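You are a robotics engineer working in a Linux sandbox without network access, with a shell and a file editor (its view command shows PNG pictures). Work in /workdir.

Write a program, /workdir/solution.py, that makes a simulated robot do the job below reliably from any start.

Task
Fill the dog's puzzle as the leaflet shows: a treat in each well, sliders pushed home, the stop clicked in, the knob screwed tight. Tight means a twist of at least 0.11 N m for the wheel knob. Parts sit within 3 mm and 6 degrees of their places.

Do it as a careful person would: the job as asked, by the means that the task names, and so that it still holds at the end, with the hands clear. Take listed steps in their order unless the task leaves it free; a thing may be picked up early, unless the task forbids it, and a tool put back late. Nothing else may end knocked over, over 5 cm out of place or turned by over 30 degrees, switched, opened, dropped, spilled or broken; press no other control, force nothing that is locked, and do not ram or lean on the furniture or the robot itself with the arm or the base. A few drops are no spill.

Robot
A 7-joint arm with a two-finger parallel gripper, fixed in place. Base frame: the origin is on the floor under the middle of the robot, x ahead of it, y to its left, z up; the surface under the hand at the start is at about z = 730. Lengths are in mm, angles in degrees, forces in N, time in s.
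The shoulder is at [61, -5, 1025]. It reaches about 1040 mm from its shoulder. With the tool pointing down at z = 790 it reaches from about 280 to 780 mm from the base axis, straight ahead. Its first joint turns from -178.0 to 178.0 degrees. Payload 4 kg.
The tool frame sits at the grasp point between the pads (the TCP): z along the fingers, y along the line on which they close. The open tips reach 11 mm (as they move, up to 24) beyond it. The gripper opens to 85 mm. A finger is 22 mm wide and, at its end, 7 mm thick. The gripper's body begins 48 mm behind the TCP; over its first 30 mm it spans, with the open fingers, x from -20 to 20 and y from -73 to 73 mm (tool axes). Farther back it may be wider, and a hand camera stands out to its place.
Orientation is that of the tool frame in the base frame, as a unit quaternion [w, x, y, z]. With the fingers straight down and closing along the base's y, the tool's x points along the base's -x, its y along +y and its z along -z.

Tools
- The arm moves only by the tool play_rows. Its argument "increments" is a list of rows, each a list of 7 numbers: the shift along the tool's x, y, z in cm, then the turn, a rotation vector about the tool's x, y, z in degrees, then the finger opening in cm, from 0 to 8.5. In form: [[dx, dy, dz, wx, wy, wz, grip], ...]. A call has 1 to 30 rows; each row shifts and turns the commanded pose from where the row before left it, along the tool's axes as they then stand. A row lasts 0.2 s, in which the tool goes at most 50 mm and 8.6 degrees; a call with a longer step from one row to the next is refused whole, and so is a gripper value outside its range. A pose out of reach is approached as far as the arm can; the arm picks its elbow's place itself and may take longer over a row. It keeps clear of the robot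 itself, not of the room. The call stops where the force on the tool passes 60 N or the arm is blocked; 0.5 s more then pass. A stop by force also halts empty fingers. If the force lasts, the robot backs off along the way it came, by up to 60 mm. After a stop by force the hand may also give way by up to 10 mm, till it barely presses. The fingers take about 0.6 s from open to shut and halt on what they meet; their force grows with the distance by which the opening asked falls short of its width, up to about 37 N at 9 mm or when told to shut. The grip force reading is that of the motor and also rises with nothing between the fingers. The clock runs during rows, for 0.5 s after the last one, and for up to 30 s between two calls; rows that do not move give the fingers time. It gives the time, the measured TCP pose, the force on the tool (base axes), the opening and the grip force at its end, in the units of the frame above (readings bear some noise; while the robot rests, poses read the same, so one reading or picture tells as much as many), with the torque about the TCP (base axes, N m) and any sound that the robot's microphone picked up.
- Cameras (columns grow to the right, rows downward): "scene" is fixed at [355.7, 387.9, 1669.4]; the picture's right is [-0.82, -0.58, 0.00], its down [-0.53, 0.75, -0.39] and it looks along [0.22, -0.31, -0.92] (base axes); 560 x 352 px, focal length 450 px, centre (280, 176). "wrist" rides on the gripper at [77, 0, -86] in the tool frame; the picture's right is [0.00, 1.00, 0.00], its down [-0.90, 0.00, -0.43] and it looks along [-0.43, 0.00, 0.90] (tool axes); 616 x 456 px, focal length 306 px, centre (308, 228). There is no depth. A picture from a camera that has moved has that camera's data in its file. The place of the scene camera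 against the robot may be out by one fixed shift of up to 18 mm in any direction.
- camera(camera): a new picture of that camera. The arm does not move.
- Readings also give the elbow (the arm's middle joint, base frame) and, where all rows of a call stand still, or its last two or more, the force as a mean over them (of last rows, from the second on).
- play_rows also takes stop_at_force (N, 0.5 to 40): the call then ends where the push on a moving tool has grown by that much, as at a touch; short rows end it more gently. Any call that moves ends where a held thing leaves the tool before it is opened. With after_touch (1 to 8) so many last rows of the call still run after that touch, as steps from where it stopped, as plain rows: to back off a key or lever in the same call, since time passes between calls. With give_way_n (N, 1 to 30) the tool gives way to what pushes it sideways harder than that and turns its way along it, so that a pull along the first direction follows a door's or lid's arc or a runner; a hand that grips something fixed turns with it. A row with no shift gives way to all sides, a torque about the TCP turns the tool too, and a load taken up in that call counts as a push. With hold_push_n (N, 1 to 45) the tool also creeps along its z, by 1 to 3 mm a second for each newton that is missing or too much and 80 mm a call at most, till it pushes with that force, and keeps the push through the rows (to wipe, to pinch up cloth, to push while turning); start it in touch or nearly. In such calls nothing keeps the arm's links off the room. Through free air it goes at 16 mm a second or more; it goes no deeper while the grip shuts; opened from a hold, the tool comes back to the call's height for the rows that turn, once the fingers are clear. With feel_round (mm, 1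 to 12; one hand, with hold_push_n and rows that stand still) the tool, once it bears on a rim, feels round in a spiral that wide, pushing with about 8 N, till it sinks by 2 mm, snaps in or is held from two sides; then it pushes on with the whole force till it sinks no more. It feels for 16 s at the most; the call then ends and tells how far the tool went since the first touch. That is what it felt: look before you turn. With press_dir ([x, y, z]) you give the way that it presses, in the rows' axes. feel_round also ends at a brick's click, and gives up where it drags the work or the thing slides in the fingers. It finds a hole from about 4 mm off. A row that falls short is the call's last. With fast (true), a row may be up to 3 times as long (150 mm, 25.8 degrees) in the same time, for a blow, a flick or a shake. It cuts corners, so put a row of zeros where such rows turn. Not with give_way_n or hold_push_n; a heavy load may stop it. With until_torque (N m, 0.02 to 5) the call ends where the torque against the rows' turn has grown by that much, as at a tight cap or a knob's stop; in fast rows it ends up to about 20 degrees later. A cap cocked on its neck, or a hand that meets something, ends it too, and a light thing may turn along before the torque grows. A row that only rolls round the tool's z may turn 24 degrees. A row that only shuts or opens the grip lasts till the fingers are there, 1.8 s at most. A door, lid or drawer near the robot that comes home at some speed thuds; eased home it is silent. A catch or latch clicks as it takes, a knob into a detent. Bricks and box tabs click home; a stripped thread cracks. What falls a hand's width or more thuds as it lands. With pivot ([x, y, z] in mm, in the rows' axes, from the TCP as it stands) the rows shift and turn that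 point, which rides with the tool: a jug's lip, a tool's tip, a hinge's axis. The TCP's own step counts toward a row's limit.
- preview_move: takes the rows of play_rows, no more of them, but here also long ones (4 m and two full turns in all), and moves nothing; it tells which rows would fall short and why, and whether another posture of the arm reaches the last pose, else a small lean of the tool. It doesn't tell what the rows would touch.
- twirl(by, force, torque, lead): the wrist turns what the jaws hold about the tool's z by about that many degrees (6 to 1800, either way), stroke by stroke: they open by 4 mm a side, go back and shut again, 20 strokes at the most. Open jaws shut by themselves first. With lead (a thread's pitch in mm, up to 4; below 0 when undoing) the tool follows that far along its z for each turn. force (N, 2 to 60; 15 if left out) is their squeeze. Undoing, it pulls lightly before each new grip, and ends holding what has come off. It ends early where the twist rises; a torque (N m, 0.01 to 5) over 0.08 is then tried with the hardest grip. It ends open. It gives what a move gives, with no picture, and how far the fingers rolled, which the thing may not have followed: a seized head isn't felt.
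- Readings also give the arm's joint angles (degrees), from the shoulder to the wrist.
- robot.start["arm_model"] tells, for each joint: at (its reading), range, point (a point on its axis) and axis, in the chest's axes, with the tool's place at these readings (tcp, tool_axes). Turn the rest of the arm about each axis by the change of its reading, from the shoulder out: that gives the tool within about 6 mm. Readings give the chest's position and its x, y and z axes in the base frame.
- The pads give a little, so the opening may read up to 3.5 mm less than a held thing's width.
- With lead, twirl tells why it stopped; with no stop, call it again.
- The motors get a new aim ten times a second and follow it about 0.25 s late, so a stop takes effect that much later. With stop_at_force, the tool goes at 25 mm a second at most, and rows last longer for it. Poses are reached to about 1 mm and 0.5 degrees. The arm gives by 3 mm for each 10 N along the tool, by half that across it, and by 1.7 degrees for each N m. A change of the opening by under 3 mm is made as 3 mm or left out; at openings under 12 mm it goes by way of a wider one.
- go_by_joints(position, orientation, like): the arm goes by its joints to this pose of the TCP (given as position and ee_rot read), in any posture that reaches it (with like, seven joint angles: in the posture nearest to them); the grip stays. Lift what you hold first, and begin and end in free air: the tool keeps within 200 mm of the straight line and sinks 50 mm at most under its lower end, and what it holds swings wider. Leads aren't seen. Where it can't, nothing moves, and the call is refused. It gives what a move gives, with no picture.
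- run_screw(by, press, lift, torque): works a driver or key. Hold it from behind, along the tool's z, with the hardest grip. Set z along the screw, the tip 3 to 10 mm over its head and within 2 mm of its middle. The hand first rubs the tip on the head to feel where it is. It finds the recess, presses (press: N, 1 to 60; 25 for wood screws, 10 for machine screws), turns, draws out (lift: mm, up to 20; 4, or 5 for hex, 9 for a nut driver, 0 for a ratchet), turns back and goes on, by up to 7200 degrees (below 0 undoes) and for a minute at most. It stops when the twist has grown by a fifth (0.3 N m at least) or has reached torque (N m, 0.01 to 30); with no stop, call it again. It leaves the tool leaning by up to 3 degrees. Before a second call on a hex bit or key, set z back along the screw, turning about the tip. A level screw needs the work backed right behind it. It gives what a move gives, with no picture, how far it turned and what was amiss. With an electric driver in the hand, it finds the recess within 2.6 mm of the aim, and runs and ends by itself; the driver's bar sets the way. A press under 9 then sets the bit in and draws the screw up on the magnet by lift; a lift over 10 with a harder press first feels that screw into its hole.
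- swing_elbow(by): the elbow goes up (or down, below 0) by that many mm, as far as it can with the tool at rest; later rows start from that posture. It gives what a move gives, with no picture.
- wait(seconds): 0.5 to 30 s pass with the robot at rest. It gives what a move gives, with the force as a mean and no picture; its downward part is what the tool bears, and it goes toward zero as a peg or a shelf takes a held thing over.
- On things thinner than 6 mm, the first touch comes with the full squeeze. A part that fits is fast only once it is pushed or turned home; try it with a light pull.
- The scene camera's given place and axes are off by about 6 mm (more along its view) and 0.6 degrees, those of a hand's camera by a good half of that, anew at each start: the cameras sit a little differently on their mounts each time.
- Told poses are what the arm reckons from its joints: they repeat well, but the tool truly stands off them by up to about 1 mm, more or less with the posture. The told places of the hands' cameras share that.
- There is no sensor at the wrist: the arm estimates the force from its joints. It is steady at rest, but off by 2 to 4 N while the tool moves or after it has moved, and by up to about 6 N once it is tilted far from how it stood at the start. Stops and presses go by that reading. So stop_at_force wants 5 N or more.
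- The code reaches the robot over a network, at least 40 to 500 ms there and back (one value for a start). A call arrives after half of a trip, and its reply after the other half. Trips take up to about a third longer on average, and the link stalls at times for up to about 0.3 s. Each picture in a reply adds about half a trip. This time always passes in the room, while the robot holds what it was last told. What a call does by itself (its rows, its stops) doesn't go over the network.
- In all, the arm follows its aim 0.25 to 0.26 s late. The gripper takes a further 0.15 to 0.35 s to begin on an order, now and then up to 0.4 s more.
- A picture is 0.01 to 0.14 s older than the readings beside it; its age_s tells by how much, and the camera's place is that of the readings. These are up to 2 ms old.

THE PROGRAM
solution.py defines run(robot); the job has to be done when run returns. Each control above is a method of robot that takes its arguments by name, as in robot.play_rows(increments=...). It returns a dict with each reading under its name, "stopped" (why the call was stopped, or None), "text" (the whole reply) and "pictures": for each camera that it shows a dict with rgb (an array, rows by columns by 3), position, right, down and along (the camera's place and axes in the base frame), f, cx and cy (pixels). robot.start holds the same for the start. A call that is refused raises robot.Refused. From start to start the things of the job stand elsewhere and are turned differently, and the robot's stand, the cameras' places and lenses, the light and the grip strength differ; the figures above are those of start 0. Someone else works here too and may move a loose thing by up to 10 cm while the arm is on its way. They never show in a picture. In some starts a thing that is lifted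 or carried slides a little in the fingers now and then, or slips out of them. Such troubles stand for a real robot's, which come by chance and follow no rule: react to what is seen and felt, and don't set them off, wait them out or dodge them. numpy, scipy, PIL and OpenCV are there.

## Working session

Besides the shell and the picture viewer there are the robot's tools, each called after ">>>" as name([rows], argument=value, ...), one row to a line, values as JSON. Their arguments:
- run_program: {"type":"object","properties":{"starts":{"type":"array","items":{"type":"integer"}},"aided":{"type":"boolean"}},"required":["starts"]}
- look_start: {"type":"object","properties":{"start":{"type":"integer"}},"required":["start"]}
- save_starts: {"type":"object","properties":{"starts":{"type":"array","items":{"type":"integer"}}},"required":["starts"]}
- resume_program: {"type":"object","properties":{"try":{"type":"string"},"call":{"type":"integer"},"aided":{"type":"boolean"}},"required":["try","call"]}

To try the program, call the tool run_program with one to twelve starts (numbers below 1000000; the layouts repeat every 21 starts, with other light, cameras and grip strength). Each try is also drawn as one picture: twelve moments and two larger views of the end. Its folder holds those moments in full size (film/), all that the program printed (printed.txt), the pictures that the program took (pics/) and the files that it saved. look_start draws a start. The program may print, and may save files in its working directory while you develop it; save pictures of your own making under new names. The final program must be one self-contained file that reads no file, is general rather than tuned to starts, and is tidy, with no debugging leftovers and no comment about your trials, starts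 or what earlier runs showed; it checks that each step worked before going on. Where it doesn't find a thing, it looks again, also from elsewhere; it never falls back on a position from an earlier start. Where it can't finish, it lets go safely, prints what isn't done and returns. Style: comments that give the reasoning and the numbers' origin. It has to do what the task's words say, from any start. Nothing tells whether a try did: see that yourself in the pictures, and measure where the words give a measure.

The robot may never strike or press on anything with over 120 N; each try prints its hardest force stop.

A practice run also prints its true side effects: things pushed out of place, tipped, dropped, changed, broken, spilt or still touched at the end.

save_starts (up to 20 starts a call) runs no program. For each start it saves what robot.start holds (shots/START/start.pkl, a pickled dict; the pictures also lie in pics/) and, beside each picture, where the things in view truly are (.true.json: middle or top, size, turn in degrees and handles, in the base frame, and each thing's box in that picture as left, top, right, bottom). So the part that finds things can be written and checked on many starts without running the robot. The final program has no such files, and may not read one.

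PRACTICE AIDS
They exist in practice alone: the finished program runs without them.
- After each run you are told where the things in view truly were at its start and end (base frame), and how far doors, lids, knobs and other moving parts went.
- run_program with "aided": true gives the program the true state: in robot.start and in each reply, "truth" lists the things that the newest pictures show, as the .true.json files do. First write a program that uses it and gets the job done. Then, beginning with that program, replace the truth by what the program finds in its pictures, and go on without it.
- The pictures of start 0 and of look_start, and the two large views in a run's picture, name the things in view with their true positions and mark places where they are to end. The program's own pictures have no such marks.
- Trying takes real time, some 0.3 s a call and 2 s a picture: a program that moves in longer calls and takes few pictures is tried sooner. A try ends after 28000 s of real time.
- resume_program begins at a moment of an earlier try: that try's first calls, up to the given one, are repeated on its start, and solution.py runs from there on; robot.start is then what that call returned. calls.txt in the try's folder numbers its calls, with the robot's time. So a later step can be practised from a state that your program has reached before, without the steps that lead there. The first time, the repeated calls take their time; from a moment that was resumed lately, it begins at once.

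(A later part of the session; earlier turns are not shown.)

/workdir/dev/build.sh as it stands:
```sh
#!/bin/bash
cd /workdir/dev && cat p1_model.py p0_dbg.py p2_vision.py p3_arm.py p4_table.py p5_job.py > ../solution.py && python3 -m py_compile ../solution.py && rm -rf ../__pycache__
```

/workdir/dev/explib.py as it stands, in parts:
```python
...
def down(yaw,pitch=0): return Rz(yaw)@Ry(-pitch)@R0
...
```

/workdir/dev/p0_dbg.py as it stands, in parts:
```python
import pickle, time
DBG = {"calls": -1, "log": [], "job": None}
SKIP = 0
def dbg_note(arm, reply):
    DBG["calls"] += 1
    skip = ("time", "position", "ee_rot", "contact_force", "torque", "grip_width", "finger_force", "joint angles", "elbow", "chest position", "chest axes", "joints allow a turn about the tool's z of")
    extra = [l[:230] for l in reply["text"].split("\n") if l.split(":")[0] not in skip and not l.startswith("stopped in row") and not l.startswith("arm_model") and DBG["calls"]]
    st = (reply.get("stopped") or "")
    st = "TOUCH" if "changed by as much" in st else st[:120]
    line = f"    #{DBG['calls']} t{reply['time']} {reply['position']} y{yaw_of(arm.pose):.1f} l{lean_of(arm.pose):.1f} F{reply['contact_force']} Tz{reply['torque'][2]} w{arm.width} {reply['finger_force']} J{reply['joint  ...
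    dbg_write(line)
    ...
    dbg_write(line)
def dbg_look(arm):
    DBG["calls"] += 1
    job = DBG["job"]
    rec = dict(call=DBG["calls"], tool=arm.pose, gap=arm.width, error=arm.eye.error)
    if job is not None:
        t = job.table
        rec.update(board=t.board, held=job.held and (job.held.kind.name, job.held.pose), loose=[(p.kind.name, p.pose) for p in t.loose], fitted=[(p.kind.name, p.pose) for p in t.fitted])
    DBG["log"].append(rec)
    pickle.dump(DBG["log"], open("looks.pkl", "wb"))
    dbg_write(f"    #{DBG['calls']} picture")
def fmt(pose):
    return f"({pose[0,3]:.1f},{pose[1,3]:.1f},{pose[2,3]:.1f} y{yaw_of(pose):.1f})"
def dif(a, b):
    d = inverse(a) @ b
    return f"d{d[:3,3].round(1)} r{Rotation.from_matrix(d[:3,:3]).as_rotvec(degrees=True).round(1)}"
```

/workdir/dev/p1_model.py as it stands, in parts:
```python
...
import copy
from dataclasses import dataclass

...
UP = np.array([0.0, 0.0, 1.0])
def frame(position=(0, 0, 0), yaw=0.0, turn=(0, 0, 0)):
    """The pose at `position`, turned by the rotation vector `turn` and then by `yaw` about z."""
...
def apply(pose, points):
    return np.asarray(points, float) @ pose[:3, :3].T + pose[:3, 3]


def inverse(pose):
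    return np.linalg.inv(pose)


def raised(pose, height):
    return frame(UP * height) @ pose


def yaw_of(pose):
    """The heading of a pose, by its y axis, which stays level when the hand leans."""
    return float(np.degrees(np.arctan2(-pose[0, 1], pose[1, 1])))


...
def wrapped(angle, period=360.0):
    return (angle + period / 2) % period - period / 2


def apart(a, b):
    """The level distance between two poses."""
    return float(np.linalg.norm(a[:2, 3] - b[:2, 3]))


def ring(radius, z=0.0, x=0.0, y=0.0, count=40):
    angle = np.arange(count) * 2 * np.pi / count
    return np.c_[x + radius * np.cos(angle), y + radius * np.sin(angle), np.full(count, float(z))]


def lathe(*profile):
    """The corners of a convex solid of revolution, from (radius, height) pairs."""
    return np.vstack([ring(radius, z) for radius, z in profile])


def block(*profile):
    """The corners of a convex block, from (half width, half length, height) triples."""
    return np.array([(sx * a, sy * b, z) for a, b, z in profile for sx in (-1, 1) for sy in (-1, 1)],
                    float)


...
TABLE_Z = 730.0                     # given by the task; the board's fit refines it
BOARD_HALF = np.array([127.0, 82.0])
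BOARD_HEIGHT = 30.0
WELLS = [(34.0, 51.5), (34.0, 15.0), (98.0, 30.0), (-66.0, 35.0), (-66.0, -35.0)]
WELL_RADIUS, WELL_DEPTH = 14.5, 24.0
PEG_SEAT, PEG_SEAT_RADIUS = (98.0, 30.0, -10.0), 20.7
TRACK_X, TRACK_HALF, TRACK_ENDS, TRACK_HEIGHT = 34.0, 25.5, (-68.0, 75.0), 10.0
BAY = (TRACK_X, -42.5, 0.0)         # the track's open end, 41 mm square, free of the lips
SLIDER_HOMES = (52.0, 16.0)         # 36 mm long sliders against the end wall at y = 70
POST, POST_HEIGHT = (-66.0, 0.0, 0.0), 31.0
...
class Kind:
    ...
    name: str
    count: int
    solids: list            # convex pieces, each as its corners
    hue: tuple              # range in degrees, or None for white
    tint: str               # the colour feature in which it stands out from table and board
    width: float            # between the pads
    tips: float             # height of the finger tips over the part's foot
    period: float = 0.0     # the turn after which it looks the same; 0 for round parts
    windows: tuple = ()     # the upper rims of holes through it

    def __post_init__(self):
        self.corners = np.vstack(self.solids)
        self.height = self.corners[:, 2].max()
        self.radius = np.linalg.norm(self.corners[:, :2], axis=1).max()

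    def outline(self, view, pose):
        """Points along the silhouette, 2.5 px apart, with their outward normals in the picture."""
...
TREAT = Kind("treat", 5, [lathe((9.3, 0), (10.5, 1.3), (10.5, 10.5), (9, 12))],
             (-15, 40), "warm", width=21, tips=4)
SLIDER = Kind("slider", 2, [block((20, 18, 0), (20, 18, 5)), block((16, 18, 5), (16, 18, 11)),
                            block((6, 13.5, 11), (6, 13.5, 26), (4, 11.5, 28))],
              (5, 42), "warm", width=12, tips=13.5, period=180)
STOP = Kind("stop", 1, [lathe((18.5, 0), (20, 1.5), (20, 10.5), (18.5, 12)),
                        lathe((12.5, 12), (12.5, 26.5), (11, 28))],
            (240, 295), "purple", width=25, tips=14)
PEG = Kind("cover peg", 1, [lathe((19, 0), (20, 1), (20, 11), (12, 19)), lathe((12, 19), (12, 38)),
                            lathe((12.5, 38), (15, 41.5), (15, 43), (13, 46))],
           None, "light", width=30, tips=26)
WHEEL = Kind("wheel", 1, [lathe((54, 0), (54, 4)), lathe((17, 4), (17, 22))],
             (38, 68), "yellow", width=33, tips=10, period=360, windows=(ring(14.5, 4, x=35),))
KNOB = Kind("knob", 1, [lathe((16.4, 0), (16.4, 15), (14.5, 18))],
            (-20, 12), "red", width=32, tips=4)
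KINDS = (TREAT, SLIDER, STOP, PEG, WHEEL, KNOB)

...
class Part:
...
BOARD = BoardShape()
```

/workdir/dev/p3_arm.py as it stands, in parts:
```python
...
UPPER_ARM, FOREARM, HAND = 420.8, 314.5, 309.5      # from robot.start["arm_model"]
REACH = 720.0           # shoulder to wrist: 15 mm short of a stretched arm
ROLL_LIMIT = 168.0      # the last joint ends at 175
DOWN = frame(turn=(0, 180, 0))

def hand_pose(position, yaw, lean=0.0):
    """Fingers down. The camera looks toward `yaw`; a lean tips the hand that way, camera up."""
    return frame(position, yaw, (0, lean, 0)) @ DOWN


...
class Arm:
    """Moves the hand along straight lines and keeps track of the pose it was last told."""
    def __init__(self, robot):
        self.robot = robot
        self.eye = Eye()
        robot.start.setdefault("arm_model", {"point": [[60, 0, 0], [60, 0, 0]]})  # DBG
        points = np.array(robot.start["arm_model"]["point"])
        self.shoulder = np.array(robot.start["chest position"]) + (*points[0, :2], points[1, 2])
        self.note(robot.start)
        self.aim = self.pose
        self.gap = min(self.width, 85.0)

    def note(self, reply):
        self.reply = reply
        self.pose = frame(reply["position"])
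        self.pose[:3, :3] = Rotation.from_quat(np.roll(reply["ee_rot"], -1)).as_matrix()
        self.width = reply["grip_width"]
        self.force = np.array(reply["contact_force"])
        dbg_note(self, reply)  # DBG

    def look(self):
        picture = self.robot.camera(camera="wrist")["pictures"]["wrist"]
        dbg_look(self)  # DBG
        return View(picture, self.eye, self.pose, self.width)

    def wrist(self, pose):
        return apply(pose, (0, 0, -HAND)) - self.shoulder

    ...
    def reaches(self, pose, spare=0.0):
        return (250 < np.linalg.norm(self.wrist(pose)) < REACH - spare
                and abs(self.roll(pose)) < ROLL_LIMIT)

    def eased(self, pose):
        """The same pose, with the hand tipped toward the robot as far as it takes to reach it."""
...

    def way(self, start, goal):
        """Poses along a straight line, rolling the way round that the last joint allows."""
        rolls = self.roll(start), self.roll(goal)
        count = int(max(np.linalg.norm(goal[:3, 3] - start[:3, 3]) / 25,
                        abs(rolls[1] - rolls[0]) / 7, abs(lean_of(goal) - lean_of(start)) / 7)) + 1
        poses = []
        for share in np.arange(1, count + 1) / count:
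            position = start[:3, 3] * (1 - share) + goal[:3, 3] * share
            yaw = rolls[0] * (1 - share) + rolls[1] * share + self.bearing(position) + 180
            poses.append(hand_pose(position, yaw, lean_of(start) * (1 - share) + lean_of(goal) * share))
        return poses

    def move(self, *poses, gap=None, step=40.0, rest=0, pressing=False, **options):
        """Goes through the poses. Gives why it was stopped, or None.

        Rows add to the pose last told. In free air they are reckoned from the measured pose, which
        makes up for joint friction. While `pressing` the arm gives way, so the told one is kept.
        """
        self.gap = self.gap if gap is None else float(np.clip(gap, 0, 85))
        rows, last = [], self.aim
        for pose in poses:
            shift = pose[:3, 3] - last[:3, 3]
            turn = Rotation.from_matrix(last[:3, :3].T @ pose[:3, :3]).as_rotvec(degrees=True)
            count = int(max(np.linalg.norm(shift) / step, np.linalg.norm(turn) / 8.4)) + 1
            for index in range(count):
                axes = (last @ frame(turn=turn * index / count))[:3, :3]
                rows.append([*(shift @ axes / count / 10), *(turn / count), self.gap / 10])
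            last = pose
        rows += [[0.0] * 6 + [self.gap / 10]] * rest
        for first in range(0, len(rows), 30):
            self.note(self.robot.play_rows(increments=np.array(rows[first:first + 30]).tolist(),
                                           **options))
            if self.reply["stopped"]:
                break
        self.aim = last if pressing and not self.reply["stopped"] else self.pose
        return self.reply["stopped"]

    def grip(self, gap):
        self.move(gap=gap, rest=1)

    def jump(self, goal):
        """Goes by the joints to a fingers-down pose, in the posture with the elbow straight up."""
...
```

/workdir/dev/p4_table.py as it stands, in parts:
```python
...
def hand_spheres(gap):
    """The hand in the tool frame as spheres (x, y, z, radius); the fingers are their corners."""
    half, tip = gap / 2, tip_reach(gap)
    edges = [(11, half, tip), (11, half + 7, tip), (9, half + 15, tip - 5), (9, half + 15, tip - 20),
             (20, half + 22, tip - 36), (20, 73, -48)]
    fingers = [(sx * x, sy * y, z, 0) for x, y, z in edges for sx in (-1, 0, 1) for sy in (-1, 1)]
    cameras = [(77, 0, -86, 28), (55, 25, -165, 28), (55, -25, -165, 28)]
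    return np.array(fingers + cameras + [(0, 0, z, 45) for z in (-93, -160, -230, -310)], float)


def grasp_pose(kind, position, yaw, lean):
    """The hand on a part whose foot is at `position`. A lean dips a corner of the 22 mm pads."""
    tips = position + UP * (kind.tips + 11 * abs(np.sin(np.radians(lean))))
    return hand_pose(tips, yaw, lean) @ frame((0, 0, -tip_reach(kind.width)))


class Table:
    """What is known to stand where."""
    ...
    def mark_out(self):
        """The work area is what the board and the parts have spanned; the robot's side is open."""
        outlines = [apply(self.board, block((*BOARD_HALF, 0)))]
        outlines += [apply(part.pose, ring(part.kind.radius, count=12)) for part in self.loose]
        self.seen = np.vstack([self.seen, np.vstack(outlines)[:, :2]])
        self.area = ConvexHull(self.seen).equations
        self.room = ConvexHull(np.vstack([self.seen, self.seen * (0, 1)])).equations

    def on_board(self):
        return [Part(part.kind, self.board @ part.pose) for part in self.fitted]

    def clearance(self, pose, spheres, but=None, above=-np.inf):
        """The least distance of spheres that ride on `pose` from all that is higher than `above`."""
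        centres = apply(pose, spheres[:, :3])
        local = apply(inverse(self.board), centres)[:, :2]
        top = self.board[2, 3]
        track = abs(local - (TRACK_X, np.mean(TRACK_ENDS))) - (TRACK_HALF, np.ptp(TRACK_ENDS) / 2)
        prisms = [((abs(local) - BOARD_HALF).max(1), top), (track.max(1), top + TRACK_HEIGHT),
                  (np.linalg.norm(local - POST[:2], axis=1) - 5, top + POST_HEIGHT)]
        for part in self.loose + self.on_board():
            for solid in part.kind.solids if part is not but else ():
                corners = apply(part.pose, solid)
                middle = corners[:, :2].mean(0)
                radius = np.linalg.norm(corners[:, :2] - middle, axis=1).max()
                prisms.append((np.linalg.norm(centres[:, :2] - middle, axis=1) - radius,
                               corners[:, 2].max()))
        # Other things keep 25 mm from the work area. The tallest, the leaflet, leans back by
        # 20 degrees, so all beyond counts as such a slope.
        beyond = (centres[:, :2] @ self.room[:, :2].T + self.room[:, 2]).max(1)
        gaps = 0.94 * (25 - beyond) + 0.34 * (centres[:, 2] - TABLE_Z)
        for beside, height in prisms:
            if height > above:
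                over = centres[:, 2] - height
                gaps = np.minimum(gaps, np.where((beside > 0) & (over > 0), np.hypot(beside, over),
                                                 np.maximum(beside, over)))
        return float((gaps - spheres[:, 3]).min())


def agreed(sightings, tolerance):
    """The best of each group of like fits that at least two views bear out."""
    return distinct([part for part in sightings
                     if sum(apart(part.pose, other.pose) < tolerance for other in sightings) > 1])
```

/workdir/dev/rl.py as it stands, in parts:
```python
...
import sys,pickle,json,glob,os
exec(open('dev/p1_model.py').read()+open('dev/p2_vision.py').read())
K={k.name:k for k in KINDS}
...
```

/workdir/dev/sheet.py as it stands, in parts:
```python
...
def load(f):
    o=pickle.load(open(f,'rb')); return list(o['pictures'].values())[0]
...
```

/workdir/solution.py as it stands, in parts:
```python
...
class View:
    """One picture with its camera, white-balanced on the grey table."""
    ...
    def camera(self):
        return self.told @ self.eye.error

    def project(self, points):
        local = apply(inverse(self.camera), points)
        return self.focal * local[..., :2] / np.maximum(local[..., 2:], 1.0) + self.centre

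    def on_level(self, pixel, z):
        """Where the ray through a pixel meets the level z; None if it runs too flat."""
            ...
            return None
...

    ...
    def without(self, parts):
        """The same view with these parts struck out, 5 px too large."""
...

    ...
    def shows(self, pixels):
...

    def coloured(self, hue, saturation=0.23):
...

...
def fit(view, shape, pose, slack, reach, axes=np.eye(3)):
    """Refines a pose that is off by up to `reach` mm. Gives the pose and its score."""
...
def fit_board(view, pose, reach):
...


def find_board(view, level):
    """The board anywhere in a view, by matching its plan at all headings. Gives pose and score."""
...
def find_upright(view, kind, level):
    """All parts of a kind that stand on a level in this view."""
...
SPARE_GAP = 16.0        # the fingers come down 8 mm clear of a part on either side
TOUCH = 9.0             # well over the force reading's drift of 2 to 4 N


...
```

```bash
cd /workdir && python3 - <<'E'
s=open('dev/p1_model.py').read()
s=s.replace('[lathe((54, 0), (54, 4)), lathe((17, 4), (17, 22))]','[lathe((53.8, 0), (53.8, 6)), lathe((16.5, 6), (16.5, 22))]').replace('tips=10, period=360, windows=(ring(14.5, 4, x=35),)','tips=12, period=360, windows=(ring(14, 6, x=35),)')
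s=s.replace('block((6, 13.5, 11), (6, 13.5, 26), (4, 11.5, 28))]','block((7, 13.5, 11), (7, 13.5, 26), (5, 11.5, 28))]').replace('width=12, tips=13.5','width=14, tips=13.5')
s=s.replace('(98.0, 30.0, -10.0)','(98.0, 30.0, -8.0)').replace('WELL_DEPTH = 14.5, 24.0','WELL_DEPTH = 14.5, 20.0').replace('SLIDER_HOMES = (52.0, 16.0)','SLIDER_HOMES = (51.5, 15.5)')
s=s.replace('''KINDS = (TREAT''','''# In the track, the lips hide a slider's flange.
SLIDER_IN_TRACK = replace(SLIDER, solids=[block((16, 18, 9), (16, 18, 11)), SLIDER.solids[2]])
KINDS = (TREAT''').replace('import dataclass','import dataclass, replace')
open('dev/p1_model.py','w').write(s)

s=open('dev/p0_dbg.py').read()
s=s.replace('''line = f"    #{DBG['calls']} t''','''line = f"    #{DBG['calls']} R{time.time()-DBG['t0']:.0f} t''').replace('"job": None}','"job": None, "t0": time.time()}')
s=s.replace('def dbg_look(arm):','def dbg_look(arm, reply):').replace('''    DBG["log"].append(rec)''','''    rec["truth"] = reply.get("truth")
    if DBG["calls"] < 6: dbg_write(str(list(arm.reply)))
    DBG["log"].append(rec)''').replace('''{DBG['calls']} picture")''','''{DBG['calls']} R{time.time()-DBG['t0']:.0f} picture")''')
open('dev/p0_dbg.py','w').write(s)

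s=open('dev/p3_arm.py').read()
s=s.replace('''        picture = self.robot.camera(camera="wrist")["pictures"]["wrist"]
        dbg_look(self)  # DBG
        return View(picture,''','''        reply = self.robot.camera(camera="wrist")
        dbg_look(self, reply)  # DBG
        return View(reply["pictures"]["wrist"],''')
s=s.replace('''    def grip(self, gap):
        self.move(gap=gap, rest=1)
''','''    def feel(self, goal, step=2.0):
        """Goes toward a pose till it touches something. Tells whether it did."""
        return bool(self.move(goal, step=step, pressing=True, stop_at_force=TOUCH))

    def heard(self, *sounds):
        lines = [line for line in self.reply["text"].splitlines() if line.startswith("heard")]
        return any(sound in line for sound in sounds for line in lines)
''').replace('DOWN = frame(','TOUCH = 9.0             # well over the force reading\'s drift of 2 to 4 N\nDOWN = frame(')
s=s.replace('''        self.note(robot.start)
        self.aim = self.pose
''','''        self.note(robot.start)
''').replace('''        self.width = reply["grip_width"]''','''        self.aim = self.pose
        self.width = reply["grip_width"]''').replace('''        self.aim = last if pressing and not self.reply["stopped"] else self.pose
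''','''        if pressing and not self.reply["stopped"]:
            self.aim = last
''')
s=s.rstrip()
assert s.endswith('self.aim = self.pose')
s=s[:s.rindex('\n')]+'\n'
open('dev/p3_arm.py','w').write(s)

s=open('dev/p4_table.py').read()
s=s.replace('(20, 73, -48)]','(20, 63 + 0.12 * gap, -48)]')
s=s[:s.index('def agreed')]+'''def steepness(view, pose):
    """The angle from the vertical at which a view looks at a place."""
    ray = view.camera[:3, 3] - pose[:3, 3]
    return float(np.degrees(np.arccos(ray[2] / np.linalg.norm(ray))))


def agreed(views, kind, level):
    """The parts on a level that several views bear out, best first.

    Prints on the leaflet look like parts too, but each view puts them somewhere else.
    """
    sightings = [(view, part) for view in views for part in find_upright(view, kind, level)]
    parts = []
    for view, part in sorted(sightings, key=lambda pair: steepness(pair[0], pair[1].pose)):
        if all(apart(part.pose, other.pose) > kind.radius for other in parts):
            support = sum(apart(part.pose, other.pose) < 7 for _, other in sightings)
            outline = apply(part.pose, kind.corners)
            chances = sum(steepness(other, part.pose) < 45 and other.shows(other.project(outline)).all()
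                          for other in views)
            if support >= max(2, chances / 2):
                parts.append(Part(kind, part.pose, support / (chances + 1)))
    return sorted(parts, key=lambda part: -part.score)
'''
open('dev/p4_table.py','w').write(s)
E
cat > dev/p5_job.py <<'E'

# ---------------------------------------------------------------------------------- the job

SURVEY_Z = 1040.0       # the tips pass 35 mm over the leaflet
HOVER = 75.0            # from this far over a grasp, the camera sees the part clear of the fingers
SPARE_GAP = 16.0        # the fingers come down 8 mm clear of a part on either side


class Trouble(Exception):
    """Something is not as expected; it calls for another look and another try."""


class Job:
    def __init__(self, robot):
        self.robot = robot
        self.arm = Arm(robot)
        self.table = Table()
        self.held = None            # the part between the fingers, in the tool frame
        DBG["job"] = self  # DBG

    # ------------------------------------------------------------------------------ looking

    def guess_board(self):
        """Roughly where the board is: the largest teal patch in the scene camera's picture."""
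        view = View(self.robot.camera(camera="scene")["pictures"]["scene"])
        DBG["calls"] += 1  # DBG
        _, _, stats, centres = cv2.connectedComponentsWithStats(np.uint8(view.coloured((170, 195), 0.4)))
        for index in np.argsort(-stats[1:, cv2.CC_STAT_AREA]) + 1:
            point = view.on_level(centres[index], TABLE_Z + BOARD_HEIGHT)
            if point is not None and 300 < point[0] < 900 and abs(point[1]) < 500:
                return point
        return np.array([600.0, 0.0, TABLE_Z + BOARD_HEIGHT])

    def view_from(self, position, yaw):
        arm = self.arm
        arm.move(*map(arm.eased, arm.way(arm.aim, hand_pose(position, yaw), 38)), gap=85, rest=1)
        return arm.look()

    def survey(self, shift=(0, 0)):
        """Looks over the whole table from both sides and finds the board and the loose parts."""
        arm, table = self.arm, self.table
        first = table.board is None
        middle = self.guess_board() if first else table.board[:3, 3]
        say("guess", middle.round())  # DBG
        x = np.clip(middle[0] - 40, 480, 580) + shift[0]
        side = 1 if arm.roll(arm.pose) > 0 else -1
        stops = [((x, middle[1] + shift[1] + way * y, SURVEY_Z), 180 + 90 * side * way)
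                 for way in (1, -1) for y in (-250, 0, 250)]
        arm.move(arm.eased(raised(arm.aim, SURVEY_Z - arm.aim[2, 3])))
        if first:
            arm.jump(hand_pose(*stops[0]))
        views = [self.view_from(*stop) for stop in stops]
        found = [(view, *find_board(view, TABLE_Z + BOARD_HEIGHT)) for view in views]
        say("boards", [(fmt(p), round(s, 2)) for _, p, s in found if p is not None])  # DBG
        _, board, score = max(found, key=lambda item: item[2])
        if score < 0.5:
            raise Trouble("the board is not to be seen")
        table.board = frame((*board[:2, 3], TABLE_Z + BOARD_HEIGHT), yaw_of(board))
        if first:
            self.calibrate([(view, pose) for view, pose, score in found
                            if score > 0.5 and apart(pose, board) < 30
                            and abs(wrapped(yaw_of(pose) - yaw_of(board))) < 10], views)
        table.loose = []
        for kind in KINDS:
            parts = [part for part in agreed(views, kind, TABLE_Z) if not table.under_board(part.pose)]
            parts += [part for part in agreed(views, kind, table.board[2, 3]) if table.under_board(part.pose)
                      and all(apart(part.pose, other.pose) > 15 for other in table.on_board())]
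            say(kind.name, [(fmt(p.pose), round(p.score, 2)) for p in parts])  # DBG
            table.loose += parts[:kind.count - sum(part.kind is kind for part in table.fitted)]
        table.mark_out()

    def calibrate(self, sightings, views):
        """Adds close views of the board from three sides and finds the camera's mounting error."""
        arm, table = self.arm, self.table
        side = 1 if arm.roll(arm.pose) > 0 else -1
        spot = np.array([min(table.board[0, 3] - 30, 620), table.board[1, 3], SURVEY_Z])
        arm.move(*arm.way(arm.aim, hand_pose(spot, 180 + 90 * side), 38))
        for turn in (90 * side, 0, -90 * side):
            views.append(self.view_from((*spot[:2], 890), 180 + turn))
            pose, score = fit(views[-1], BOARD, table.board, (20, 20, 5, 0.5, 0.5, 10), 15)
            if score > 0.5:
                sightings.append((views[-1], pose))
        table.board, scores = calibrate(sightings, arm.eye)
        say("calibrated", fmt(table.board), np.round(scores, 2), dif(np.eye(4), arm.eye.error))  # DBG

    def in_hand(self):
        return [Part(self.held.kind, self.arm.pose @ self.held.pose)] if self.held else []

    def check_board(self, view):
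        """Finds the board anew in a close view: the arm's reckoning differs from place to place."""
        table = self.table
        pose, score = fit_board(view.without(table.on_board() + self.in_hand()), table.board, 4)
        say("  board", round(score, 2), dif(table.board, pose))  # DBG
        if score < 0.6:
            raise Trouble("the board is not where it was")
        table.board = pose

    def see_held(self, view, reach):
        """How the part seems to sit between the pads, where it can slide and swing."""
        kind = self.held.kind
        pose, score = fit(view, kind, view.tool @ self.held.pose,
                          (4, 0.3, 4, 0, 0, 2 if kind is WHEEL else 0), reach, view.tool[:3, :3])
        return Part(kind, inverse(view.tool) @ pose, score)

    def check_held(self, view):
        seen = self.see_held(view, 6)
        shift = seen.pose[:3, 3] - self.seen_held.pose[:3, 3]
        say("  held", round(seen.score, 2), shift.round(1), "first", round(self.seen_held.score, 2), (self.seen_held.pose - self.held.pose)[:3, 3].round(1))  # DBG
        if seen.score < 0.6:
            raise Trouble(f"the {seen.kind.name} is not in the fingers as it was")
        if np.linalg.norm(shift) > 2.5:
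            say("  SLID")  # DBG
            self.held.pose = frame(shift) @ self.held.pose
            self.seen_held = seen

    # ------------------------------------------------------------------------------ moving

    def cross(self, goal, gap=None):
        """Goes over to a pose: up, across as low as is safe, and down."""
        arm, spheres = self.arm, hand_spheres(max(gap or 0, self.arm.gap))
        if self.held:
            corners = apply(self.held.pose, self.held.kind.corners)
            spheres = np.vstack([spheres, np.c_[corners, np.zeros(len(corners))]])
        # Loose things may have been moved, so the way leads over the tallest, the 46 mm peg.
        floor, margin = (TABLE_Z + 56, 10) if self.held else (TABLE_Z + 90, 20)
        poses, heights = [arm.aim] + arm.way(arm.aim, goal, 25 if self.held else 38), []
        for pose, least in zip(poses, np.linspace(arm.aim[2, 3], goal[2, 3], len(poses))):
            rise = floor - (apply(pose, spheres[:, :3])[:, 2] - spheres[:, 3]).min()
            while self.table.clearance(raised(pose, rise), spheres) < margin and pose[2, 3] + rise < SURVEY_Z:
                rise += 4
            heights.append(max(pose[2, 3] + rise, least))
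        heights = [max(heights[max(index - 1, 0):index + 2]) for index in range(len(poses))]
        poses = [arm.eased(raised(pose, height - pose[2, 3])) for pose, height in zip(poses, heights)]
        stopped = arm.move(poses[0], step=20) or arm.move(*poses[1:], arm.eased(goal), gap=gap, rest=1)
        if stopped:
            raise Trouble(stopped)

    def stances(self, kind, pose, lean, height, but=None):
        """The costs of the hand's headings on a part at `pose`, for those that are clear and in reach.

        A slider is taken across its handle, the others from any side.
        """
        arm, spheres, costs = self.arm, hand_spheres(kind.width + SPARE_GAP), {}
        for heading in (90, 270) if kind is SLIDER else range(0, 360, 10):
            hand = grasp_pose(kind, pose[:3, 3], yaw_of(pose) + heading, lean)
            if arm.reaches(raised(hand, height)):
                room = self.table.clearance(hand, spheres, but, above=pose[2, 3] + kind.tips - 0.5)
                roll = arm.roll(hand)
                if room > 0:
                    costs[heading] = (max(20 - room, 0) ** 2 / 4 + max(abs(roll) - 120, 0) / 3
                                      + abs(roll - arm.roll(arm.pose)) / 30)
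        return costs

    def plan(self, part, places):
        """The hand's heading and lean for taking a part, such that it can set it in its places."""
        kind, options = part.kind, []
        for lean in (0,) if kind is KNOB and places else (0, 4, -4, 8, -8, 12, 16, 20, 25, 30):
            penalty = 20 + 3 * abs(lean) if lean else 0
            if options and min(options)[0] < penalty:
                break
            there = [self.stances(kind, place, lean, 30) for place in places] or [{0: 0}]
            for heading, cost in self.stances(kind, part.pose, lean, 30, part).items():
                options += [(cost + penalty + onward + misturn(kind, other - heading), heading, lean)
                            for other, onward in there[0].items() if other in there[-1]]
        say("  plan", np.round(min(options), 1) if options else None)  # DBG
        return min(options)[1:] if options else None

    def take(self, kind, places):
        """Picks up a part of this kind, after a last look from right over it."""
        arm, table = self.arm, self.table
        parts = [part for part in table.loose if part.kind is kind]
        if not parts:
            raise Trouble(f"no {kind.name} is to be seen")
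        part = min(parts, key=lambda candidate: apart(candidate.pose, places[0]))
        plan = self.plan(part, places)
        if not plan:
            # Too far off for the grasp that its place calls for: fetch it nearer first.
            self.pick(part, self.plan(part, []))
            part = self.set_down()
            plan = self.plan(part, places)
        self.pick(part, plan)

    def pick(self, part, plan):
        arm, kind = self.arm, part.kind
        if not plan:
            raise Trouble(f"the hand can't get at the {kind.name}")
        heading, self.lean = plan
        grasp = grasp_pose(kind, part.pose[:3, 3], yaw_of(part.pose) + heading, self.lean)
        self.cross(raised(grasp, HOVER), kind.width + SPARE_GAP)
        near = [found for found in find_upright(arm.look(), kind, part.pose[2, 3])
                if apart(found.pose, part.pose) < 8]
        turned = wrapped(yaw_of(near[0].pose) - yaw_of(part.pose), kind.period or 360) if near else 0
        if not near or abs(turned) > 15:
            raise Trouble(f"the {kind.name} is not where it was")
        say("  seen", fmt(near[0].pose), round(near[0].score, 2), dif(part.pose, near[0].pose))  # DBG
        part.pose = frame(near[0].pose[:3, 3], yaw_of(part.pose) + turned)
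        grasp = grasp_pose(kind, part.pose[:3, 3], yaw_of(part.pose) + heading, self.lean)
        arm.move(raised(grasp, kind.height - kind.tips + 8))
        if arm.feel(grasp, step=5):
            raise Trouble(f"the fingers met something on the way down to the {kind.name}")
        arm.move(gap=kind.width - (5 if kind is TREAT else 10), rest=2)
        if abs(arm.width - kind.width + 1) > 3.5:
            raise Trouble(f"the fingers did not close on the {kind.name}")
        # The pads push the part into their middle, and square a slider up.
        squared = frame(part.pose[:3, 3], yaw_of(arm.pose) - heading) if kind is SLIDER else part.pose
        self.held = Part(kind, inverse(arm.pose) @ squared)
        self.held.pose[1, 3] = 0
        self.table.loose.remove(part)
        self.seen_held = self.see_held(arm.look(), 3)

    def seat_hand(self, place):
        """How to turn the held part against its place so that the hand stands best. Gives that turn."""
        kind = self.held.kind
        now = yaw_of(self.arm.pose) - yaw_of(self.arm.pose @ self.held.pose)
        options = [(cost + misturn(kind, heading - now), wrapped(heading - now))
                   for heading, cost in self.stances(kind, place, self.lean, 30).items()]
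        if not options:
            raise Trouble(f"the hand can't get at the place of the {kind.name}")
        turn = min(options)[1]
        if kind.period and not misturn(kind, turn):
            turn -= wrapped(turn, kind.period)
        return frame(yaw=turn)

    def bring(self, seat, rim):
        """Carries the part to just over the `rim` of its seat, which is given in the board's frame.

        Gives the hand's pose with the part seated.
        """
        arm, table = self.arm, self.table
        seat = seat @ self.seat_hand(table.board @ seat)
        self.cross(raised(table.board @ seat @ inverse(self.held.pose), rim + 14))
        view = arm.look()
        self.check_held(view)
        self.check_board(view)
        hand = table.board @ seat @ inverse(self.held.pose)
        arm.move(raised(hand, rim + 5), step=10, rest=1)
        say("  off", dif(raised(hand, rim + 5), arm.pose))  # DBG
        return hand

    def lower(self, hand):
        """Lowers the part to its seat, feeling for the way in where it lands on a rim."""
        arm = self.arm
        arm.feel(raised(hand, -4))
        say("  lowered", dif(hand, arm.pose))  # DBG
        if arm.pose[2, 3] > hand[2, 3] + 4:
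            arm.move(rest=3, hold_push_n=10, feel_round=3)
            say("  felt", dif(hand, arm.pose))  # DBG
        if arm.pose[2, 3] > hand[2, 3] + 4:
            raise Trouble(f"the {self.held.kind.name} does not go into its place")

    def let_go(self, by=10):
        arm = self.arm
        arm.move(arm.pose, gap=arm.width + by, rest=2)
        self.held = None
        arm.move(arm.eased(raised(arm.aim, HOVER)), step=20, rest=1)

    def set_down(self):
        """Sets the held part on the nearest free spot of the table that is in easy reach."""
        arm, table, kind = self.arm, self.table, self.held.kind
        for spot in sorted(table.free_spots(kind.radius), key=lambda pose: apart(pose, arm.pose)):
            if arm.reaches(hand_pose(spot[:3, 3] + UP * 100, 180), spare=40):
                break
        else:
            raise Trouble("there is no free spot on the table")
        spot = spot @ frame(yaw=yaw_of(arm.pose @ self.held.pose))
        hand = spot @ self.seat_hand(spot) @ inverse(self.held.pose)
        self.cross(raised(hand, 20))
        arm.feel(raised(hand, -8), step=3)
        part = Part(kind, frame(spot[:3, 3], yaw_of(arm.pose @ self.held.pose)))
        self.let_go(SPARE_GAP)
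        table.loose.append(part)
        return part

    def confirm(self, kind, seat, shape=None):
        """Looks whether a part sits in its place, and gives its pose there."""
        table, view = self.table, self.arm.look()
        self.check_board(view.without([Part(kind, table.board @ seat)]))
        pose, score = fit(view, shape or kind, table.board @ seat, (5, 5, 0, 0, 0, 20 if kind.period else 0), 4)
        say("  confirm", kind.name, round(score, 2), dif(table.board @ seat, pose))  # DBG
        table.fitted.append(Part(kind, seat))

    # ------------------------------------------------------------------------------ the steps

    def fill_well(self, well):
        rim = TRACK_HEIGHT if well[0] == TRACK_X else 0
        seat = frame((*well, rim + 2 - TREAT.tips))
        self.take(TREAT, [self.table.board @ seat])
        self.arm.feel(self.bring(seat, TREAT.tips), step=3)
        self.let_go(8)
        self.confirm(TREAT, frame((*well, -WELL_DEPTH)))

    def fit_slider(self, home):
        arm = self.arm
        seat, end = frame(BAY), frame((TRACK_X, home, 0))
        self.take(SLIDER, [self.table.board @ seat, self.table.board @ end])
        hand = self.bring(seat, TRACK_HEIGHT)
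        self.lower(hand)
        along = self.table.board[:3, 1]
        start = arm.pose
        travel = home - BAY[1] - (start[:3, 3] - hand[:3, 3]) @ along
        arm.feel(frame(along * (travel + 6) - UP) @ start, step=4)
        say("  slid", (arm.pose[:3, 3] - start[:3, 3]) @ along, "of", travel)  # DBG
        self.let_go()
        self.confirm(SLIDER, end, SLIDER_IN_TRACK)

    def fit_stop(self):
        arm, seat = self.arm, frame(BAY)
        self.take(STOP, [self.table.board @ seat])
        hand = self.bring(seat, TRACK_HEIGHT)
        for depth in range(0, 41, 5):
            arm.move(raised(hand, -depth), step=2.5, rest=2, pressing=True)
            say("  pressed", depth, arm.force, dif(hand, arm.pose))  # DBG
            if arm.heard("snap", "click") or arm.force[2] > 44:
                break
        arm.move(arm.pose, step=5, rest=1)
        self.let_go()
        self.confirm(STOP, seat)

    def fit_peg(self):
        seat = frame(PEG_SEAT)
        self.take(PEG, [self.table.board @ seat])
        self.lower(self.bring(seat, -PEG_SEAT[2]))
        self.let_go()
        self.confirm(PEG, seat)

    def fit_wheel(self):
        seat = frame(POST)
        self.take(WHEEL, [self.table.board @ seat])
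        self.lower(self.bring(seat, POST_HEIGHT))
        self.let_go()
        self.confirm(WHEEL, seat)

    def fit_knob(self):
        arm, seat = self.arm, frame((*POST[:2], WHEEL.height + 1))
        self.take(KNOB, [self.table.board @ seat])
        hand = self.bring(seat, POST_HEIGHT - WHEEL.height)
        arm.feel(raised(hand, -4))
        say("  lowered", dif(hand, arm.pose))  # DBG
        for _ in range(2):
            arm.note(self.robot.twirl(by=1800, force=20, torque=0.16, lead=1.5))
            say("  twirled", dif(hand, arm.pose))  # DBG
            if arm.reply["stopped"]:
                break
        self.let_go(0)
        self.confirm(KNOB, seat)

    def recover(self):
        arm = self.arm
        arm.move(rest=2)
        arm.look()  # DBG
        if self.held and arm.width > self.held.kind.width - 4:
            self.set_down()
        else:
            self.held = None
            arm.move(gap=arm.width + 10, rest=1)
        self.survey()


def misturn(kind, turn):
    """The cost of setting a part down turned: the wheel then has to be turned right on its post."""
    error = abs(wrapped(turn, kind.period)) if kind.period else 0
    return 0 if error < 8 else 60 + error / 10


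def run(robot):
    job = Job(robot)
    steps = [(TREAT, job.fill_well, well) for well in WELLS] + [(SLIDER, job.fit_slider, home) for home in SLIDER_HOMES]
    steps += [(STOP, job.fit_stop), (PEG, job.fit_peg), (WHEEL, job.fit_wheel), (KNOB, job.fit_knob)]
    job.survey()
    for kind, step, *arguments in steps:
        for attempt in range(3):
            say("STEP", kind.name, arguments)  # DBG
            try:
                step(*arguments)
                break
            except Trouble as trouble:
                say("TROUBLE", trouble)  # DBG
                job.recover()
        else:
            return
E
python3 - <<'E'
s=open('/workdir/dev/p3_arm.py').read()
s=s.replace('def way(self, start, goal):','def way(self, start, goal, step):').replace('[:3, 3]) / 25,','[:3, 3]) / step,')
open('/workdir/dev/p3_arm.py','w').write(s)
s=open('/workdir/dev/p4_table.py').read()
s=s.replace('''    def clearance(self''','''    def under_board(self, pose):
        return (abs(apply(inverse(self.board), pose[:3, 3])[:2]) < BOARD_HALF).all()

    def free_spots(self, radius):
        """Places in the work area with 25 mm to spare round a part of that radius."""
        low, high = self.seen.min(0), self.seen.max(0)
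        for x in np.arange(low[0], high[0], 20):
            for y in np.arange(low[1], high[1], 20):
                spot = frame((x, y, TABLE_Z))
                if ((self.area @ (x, y, 1)).max() < -radius
                        and self.clearance(spot, np.array([[0, 0, 1, radius]])) > 25):
                    yield spot

    def clearance(self''')
open('/workdir/dev/p4_table.py','w').write(s)
E
dev/build.sh && cat > dev/tp.py <<'E'
"""offline planner test on the saved layouts"""
import sys,pickle,json,os
exec(open('solution.py').read())
def dbg_write(l): pass
class R: pass
def world(i):
    r=R(); r.start=pickle.load(open(f'shots/{i}/start.pkl','rb')); j=Job(r); t=j.table
    T={}
    for cam in ('scene','wrist'):
        for x in json.load(open(f'shots/{i}/pics/000_{cam}.true.json'))['things']: T[(x['name'],tuple(x['centre']))]=x
    for x in T.values():
        if 'board' in x['name']: t.board=frame(x['centre'],x['yaw'])
        for k in KINDS:
            if x['name'].endswith(k.name): t.loose.append(Part(k,frame((*x['centre'][:2],730),x['yaw'])))
    t.mark_out(); j.arm.pose=hand_pose((500,0,900),180); return j
def seats():
    o=[(TREAT,[frame((*w,(10 if w[0]==TRACK_X else 0)-2))]) for w in WELLS]+[(SLIDER,[frame(BAY),frame((TRACK_X,h,0))]) for h in SLIDER_HOMES]
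    return o+[(STOP,[frame(BAY)]),(PEG,[frame(PEG_SEAT)]),(WHEEL,[frame(POST)]),(KNOB,[frame((-66,0,23))])]
if __name__=='__main__':
  for i in range(20):
    j=world(i); t=j.table; out=f"{i} n{len(t.loose)} spots{len(list(t.free_spots(54)))}/{len(list(t.free_spots(27)))}"; cost=[0]
    def say(*a): cost[0]=a[1]
    for k,S in seats():
        P=[t.board@s for s in S]; c=[p for p in t.loose if p.kind is k]
        if c:
            p=min(c,key=lambda q:apart(q.pose,P[0])); pl=j.plan(p,P)
            if pl is None: out+=f" {k.name}:FETCH{j.plan(p,[])}r{np.hypot(p.pose[0,3]-60,p.pose[1,3]):.0f}"
            elif pl[1] or cost[0][0]>30: out+=f" {k.name}:c{cost[0][0]:.0f}l{pl[1]}"
            t.loose.remove(p)
        if k is not TREAT: t.fitted.append(Part(k,S[-1]))
    print(out)
E
time python3 dev/tp.py
```

```text
0 n11 spots0/7 wheel:c36l-4
1 n11 spots0/6 treat:c41l-4 wheel:c72l16
2 n11 spots0/23 treat:c33l4 treat:c33l4 slider:c35l4 slider:c58l4 wheel:c36l4
3 n11 spots0/16 knob:c35l0
4 n11 spots0/27
5 n11 spots0/5 slider:c37l0 knob:FETCH(140, -4)r724
6 n11 spots1/25 treat:c33l4 treat:c33l4 slider:c33l4 slider:c41l-4 wheel:c35l4
7 n11 spots0/12 slider:c60l12
8 n11 spots0/4
9 n11 spots0/21
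10 n11 spots1/25
11 n11 spots0/28 treat:c37l0 stop:c33l0
12 n11 spots0/11 slider:c33l0
13 n11 spots9/33 slider:c33l0
14 n11 spots0/2 slider:FETCHNoner766 slider:c38l0 wheel:c66l12
15 n11 spots0/2 treat:c33l4 treat:c49l8 slider:c36l4 slider:c57l12 wheel:c83l20 knob:FETCH(300, 0)r610
16 n11 spots0/11
17 n11 spots0/3
18 n11 spots0/16 treat:c40l4 treat:c37l4 slider:c33l4 wheel:c137l16
19 n11 spots0/11 treat:c56l-4
real	0m16.138s
user	0m15.921s
sys	0m0.103s
```

```bash
cd /workdir && python3 - <<'E'
s=open('dev/p1_model.py').read()
s=s.replace('''    windows: tuple = ()''','''    headings: tuple = tuple(range(0, 360, 10))      # the hand's yaws on it
    windows: tuple = ()''')
s=s.replace('width=14, tips=13.5, period=180)','width=14, tips=13.5, period=180, headings=(90, 270))')
s=s.replace('''# In the track, the lips''','''SLIDER_ENDWISE = replace(SLIDER, width=27, headings=(0, 180))      # taken by its handle's ends
# In the track, the lips''')
open('dev/p1_model.py','w').write(s)
s=open('dev/p4_table.py').read()
s=s.replace('''"""Places in the work area with 25 mm to spare round a part of that radius."""''','''"""Places in the work area with 15 mm to spare round a part of that radius."""''')
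s=s.replace('high[0], 20)','high[0], 12)').replace('high[1], 20)','high[1], 12)').replace('.max() < -radius','.max() < 12 - radius').replace('np.array([[0, 0, 1, radius]])) > 25)','np.array([[0, 0, 15, radius]])) > 15)')
open('dev/p4_table.py','w').write(s)
s=open('dev/p5_job.py').read()
s=s.replace('''that are clear and in reach.

        A slider is taken across its handle, the others from any side.
        """''','''that are clear and in reach."""''').replace('(90, 270) if kind is SLIDER else range(0, 360, 10)','kind.headings')
s=s.replace('''            self.pick(part, self.plan(part, []))
            part = self.set_down()
''','''            if kind is SLIDER and not self.plan(part, []):
                part.kind = SLIDER_ENDWISE
            self.pick(part, self.plan(part, []))
            part = self.set_down()
            part.kind = kind
''')
s=s.replace('heading) if kind is SLIDER else part.pose','heading) if kind.period == 180 else part.pose')
s=s.replace('''        for spot in sorted(table.free_spots(kind.radius), key=lambda pose: apart(pose, arm.pose)):
            if arm.reaches(hand_pose(spot[:3, 3] + UP * 100, 180), spare=40):
                break
        else:
            raise Trouble("there is no free spot on the table")
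        spot = spot @ frame(yaw=yaw_of(arm.pose @ self.held.pose))
''','''        for spot in sorted(table.free_spots(kind.radius), key=lambda pose: apart(pose, arm.pose)):
            spot = spot @ frame(yaw=yaw_of(arm.pose @ self.held.pose))
            if (arm.reaches(hand_pose(spot[:3, 3] + UP * 100, 180), spare=20)
                    and self.stances(kind, spot, self.lean, 30)):
                break
        else:
            spot = self.origin
''').replace('''        self.table.loose.remove(part)
''','''        self.table.loose.remove(part)
        self.origin = part.pose
''')
open('dev/p5_job.py','w').write(s)
E
dev/build.sh; python3 - <<'E'
import sys; sys.path.insert(0,'dev')
from tp import *
j=world(15); t=j.table; P=t.board@frame((-66,0,23)); print(fmt(t.board),fmt(P))
h=grasp_pose(KNOB,P[:3,3],180,0); print([round(np.linalg.norm(j.arm.wrist(raised(h,z))),1) for z in (0,8,22,30)])
for i in (0,1,14,15,17): j=world(i); t=j.table; print(i,[len(list(t.free_spots(r))) for r in (17,27,54)], j.arm.shoulder)
j=world(14)
for p in j.table.loose:
    if p.kind is SLIDER: p.kind=SLIDER_ENDWISE; print(fmt(p.pose),j.plan(p,[]))
E
rm -f log.txt
```

```text
(728.0,156.0,760.0 y-96.0) (734.9,221.6,783.0 y-96.0)
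[np.float64(716.6), np.float64(717.7), np.float64(719.9), np.float64(721.2)]
0 [239, 91, 0] [ 6.0100e+01 -1.0000e-01  1.0247e+03]
1 [254, 113, 1] [  60.     0.  1024.8]
14 [193, 60, 0] [6.0000e+01 1.0000e-01 1.0249e+03]
15 [173, 49, 0] [  60.1    0.  1024.7]
17 [148, 40, 0] [6.0400e+01 1.0000e-01 1.0247e+03]
(807.0,170.0,730.0 y-174.0) (0, 12)
(738.0,-172.0,730.0 y91.0) (180, 0)
```

```bash
cd /workdir && python3 - <<'E'
s=open('dev/p3_arm.py').read()
s=s.replace("REACH = 720.0           # shoulder to wrist: 15 mm short of a stretched arm","REACH = 726.0           # shoulder to wrist: 9 mm short of a stretched arm")
open('dev/p3_arm.py','w').write(s)
s=open('dev/p5_job.py').read()
s=s.replace('''                                      + abs(roll - arm.roll(arm.pose)) / 30)''','''                                      + 3 * max(np.linalg.norm(arm.wrist(hand)) + 14 - REACH, 0)
                                      + abs(roll - arm.roll(arm.pose)) / 30)''')
open('dev/p5_job.py','w').write(s)
E
dev/build.sh; python3 dev/tp.py | sed -n '2p;6p;15,16p;19p'
```

```text
1 n11 spots1/113 wheel:c72l16
5 n11 spots0/51 slider:c37l0 knob:FETCH(140, -4)r724
14 n11 spots0/60 slider:FETCHNoner766 slider:c38l0 wheel:c70l12
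15 n11 spots0/49 treat:c33l4 treat:c49l8 slider:c36l4 slider:c69l12 wheel:c83l20
18 n11 spots2/116 treat:c40l4 treat:c37l4 slider:c33l4 wheel:c142l16
```

>>> run_program(starts=[36,35,24,26], aided=true)

```text
start 36: the program ran to its end; ended at 465 s after 228 calls; force stops 0; side effects: none; picture: runs/008_start36/film.png
truly, at the start (base frame, mm): dog puzzle board middle [728.0, 156.0, 760.0], turned -96.0 degrees; round dog treat middle [665.0, 367.0, 736.0], turned -167.0 degrees; round dog treat middle [567.0, 78.0, 736.0], turned 126.0 degrees; round dog treat middle [556.0, 447.0, 736.0], turned 10.0 degrees; round dog treat middle [605.0, 434.0, 736.0], turned 57.0 degrees; round dog treat middle [574.0, 131.0, 736.0], turned -174.0 degrees; window wheel middle [767.0, 399.0, 741.0], turned 176.0 degrees; slider middle [748.0, -66.0, 744.0], turned -176.0 degrees; slider middle [840.0, -18.0, 744.0], turned 71.0 degrees; cover peg middle [567.0, -22.0, 753.0], turned 6.0 degrees; wheel knob middle [586.0, 309.0, 739.0], turned -92.0 degrees; track stop middle [524.0, 237.0, 744.0], turned -45.0 degrees
truly, at the end (base frame, mm): dog puzzle board middle [728.0, 157.0, 760.0], turned -96.0 degrees; window wheel middle [736.0, 222.0, 771.0], turned -97.0 degrees; slider middle [776.0, 117.0, 774.0], turned 84.0 degrees; slider middle [740.0, 122.0, 774.0], turned 84.0 degrees; cover peg middle [746.0, 57.0, 775.0], turned -41.0 degrees; wheel knob middle [735.0, 223.0, 793.0], turned 18.0 degrees; track stop middle [682.0, 128.0, 774.0], turned -60.0 degrees; puzzle leaflet middle [1016.0, 211.0, 863.0], turned -87.0 degrees; capacitor middle [745.0, 528.0, 777.0], turned -70.0 degrees; small valve middle [681.0, 537.0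, 767.0], turned -90.0 degrees; small valve middle [625.0, 537.0, 767.0], turned -90.0 degrees; tall valve middle [745.0, 597.0, 791.0], turned -120.0 degrees; small valve middle [681.0, 593.0, 767.0], turned -90.0 degrees; valve block middle [685.0, 597.0, 739.0], turned -90.0 degrees

start 35: the program ran to its end; ended at 502 s after 206 calls; force stops 0; side effects: none; picture: runs/008_start35/film.png
truly, at the start (base frame, mm): dog puzzle board middle [669.0, 117.0, 760.0], turned -89.0 degrees; round dog treat middle [501.0, 129.0, 736.0], turned -63.0 degrees; round dog treat middle [538.0, 20.0, 736.0], turned -37.0 degrees; round dog treat middle [560.0, 383.0, 736.0], turned 128.0 degrees; round dog treat middle [545.0, 167.0, 736.0], turned 170.0 degrees; round dog treat middle [482.0, -27.0, 736.0], turned -21.0 degrees; window wheel middle [755.0, 342.0, 741.0], turned 118.0 degrees; slider middle [807.0, 170.0, 744.0], turned -174.0 degrees; slider middle [738.0, -172.0, 744.0], turned 91.0 degrees; cover peg middle [708.0, -94.0, 753.0], turned 103.0 degrees; wheel knob middle [582.0, 297.0, 739.0], turned 99.0 degrees; track stop middle [596.0, -121.0, 744.0], turned 79.0 degrees
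truly, at the end (base frame, mm): dog puzzle board middle [669.0, 117.0, 760.0], turned -89.0 degrees; window wheel middle [667.0, 183.0, 771.0], turned -87.0 degrees; slider middle [721.0, 85.0, 774.0], turned -89.0 degrees; slider middle [685.0, 84.0, 774.0], turned -89.0 degrees; cover peg middle [702.0, 21.0, 775.0], turned 63.0 degrees; wheel knob middle [667.0, 183.0, 793.0], turned 166.0 degrees; track stop middle [627.0, 82.0, 774.0], turned 100.0 degrees; capacitor middle [695.0, 478.0, 777.0], turned -70.0 degrees; puzzle leaflet middle [975.0, 90.0, 863.0], turned -92.0 degrees; valve block middle [635.0, 547.0, 739.0], turned -90.0 degrees; output valve middle [629.0, 612.0, 782.0], turned -105.0 degrees; output valve middle [695.0, 616.0, 782.0], turned -45.0 degrees

start 24: the program ran to its end; ended at 411 s after 196 calls; force stops 0; side effects: none; picture: runs/008_start24/film.png
truly, at the start (base frame, mm): dog puzzle board middle [545.0, -23.0, 760.0], turned 0.0 degrees; round dog treat middle [378.0, 13.0, 736.0], turned 168.0 degrees; round dog treat middle [535.0, 203.0, 736.0], turned -28.0 degrees; round dog treat middle [464.0, 137.0, 736.0], turned -99.0 degrees; round dog treat middle [395.0, 195.0, 736.0], turned 145.0 degrees; round dog treat middle [354.0, 230.0, 736.0], turned 83.0 degrees; window wheel middle [534.0, 326.0, 741.0], turned 6.0 degrees; slider middle [383.0, 109.0, 744.0], turned -164.0 degrees; slider middle [375.0, -95.0, 744.0], turned -125.0 degrees; cover peg middle [619.0, -196.0, 753.0], turned 114.0 degrees; wheel knob middle [668.0, 150.0, 739.0], turned 73.0 degrees; track stop middle [502.0, -187.0, 744.0], turned 98.0 degrees
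truly, at the end (base frame, mm): dog puzzle board middle [545.0, -23.0, 760.0], turned 0.0 degrees; window wheel middle [479.0, -22.0, 771.0], turned 3.0 degrees; slider middle [578.0, -7.0, 774.0], turned 180.0 degrees; slider middle [579.0, 29.0, 774.0], turned 180.0 degrees; cover peg middle [643.0, 6.0, 775.0], turned 24.0 degrees; wheel knob middle [479.0, -23.0, 792.0], turned 33.0 degrees; track stop middle [579.0, -65.0, 774.0], turned 117.0 degrees; puzzle leaflet middle [817.0, 54.0, 863.0], turned -90.0 degrees

start 26: the program ran to its end; ended at 433 s after 228 calls; force stops 0; side effects: none; picture: runs/008_start26/film.png
truly, at the start (base frame, mm): dog puzzle board middle [506.0, 185.0, 760.0], turned -176.0 degrees; round dog treat middle [386.0, 322.0, 736.0], turned -55.0 degrees; round dog treat middle [460.0, 410.0, 736.0], turned -37.0 degrees; round dog treat middle [389.0, 394.0, 736.0], turned -3.0 degrees; round dog treat middle [697.0, 185.0, 736.0], turned -29.0 degrees; round dog treat middle [437.0, 347.0, 736.0], turned 147.0 degrees; window wheel middle [610.0, 416.0, 741.0], turned -157.0 degrees; slider middle [685.0, 89.0, 744.0], turned 121.0 degrees; slider middle [586.0, -4.0, 744.0], turned 133.0 degrees; cover peg middle [479.0, -58.0, 753.0], turned -149.0 degrees; wheel knob middle [722.0, 292.0, 739.0], turned -143.0 degrees; track stop middle [494.0, 18.0, 744.0], turned -150.0 degrees; puzzle leaflet middle [866.0, 220.0, 863.0], turned -92.0 degrees
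truly, at the end (base frame, mm): dog puzzle board middle [506.0, 185.0, 760.0], turned -176.0 degrees; window wheel middle [572.0, 189.0, 771.0], turned -168.0 degrees; slider middle [476.0, 131.0, 774.0], turned -176.0 degrees; slider middle [474.0, 167.0, 774.0], turned -176.0 degrees; cover peg middle [411.0, 148.0, 775.0], turned -85.0 degrees; wheel knob middle [572.0, 190.0, 793.0], turned 61.0 degrees; track stop middle [469.0, 225.0, 774.0], turned -125.0 degrees; puzzle leaflet middle [866.0, 220.0, 863.0], turned -92.0 degrees; capacitor middle [595.0, 528.0, 777.0], turned -70.0 degrees; small valve middle [531.0, 537.0, 767.0], turned -90.0 degrees; small valve middle [475.0, 537.0, 767.0], turned -90.0 degrees; tall valve middle [595.0, 597.0, 791.0], turned -120.0 degrees; small valve middle [531.0, 593.0, 767.0], turned -90.0 degrees; valve block middle [535.0, 597.0, 739.0], turned -90.0 degrees
```

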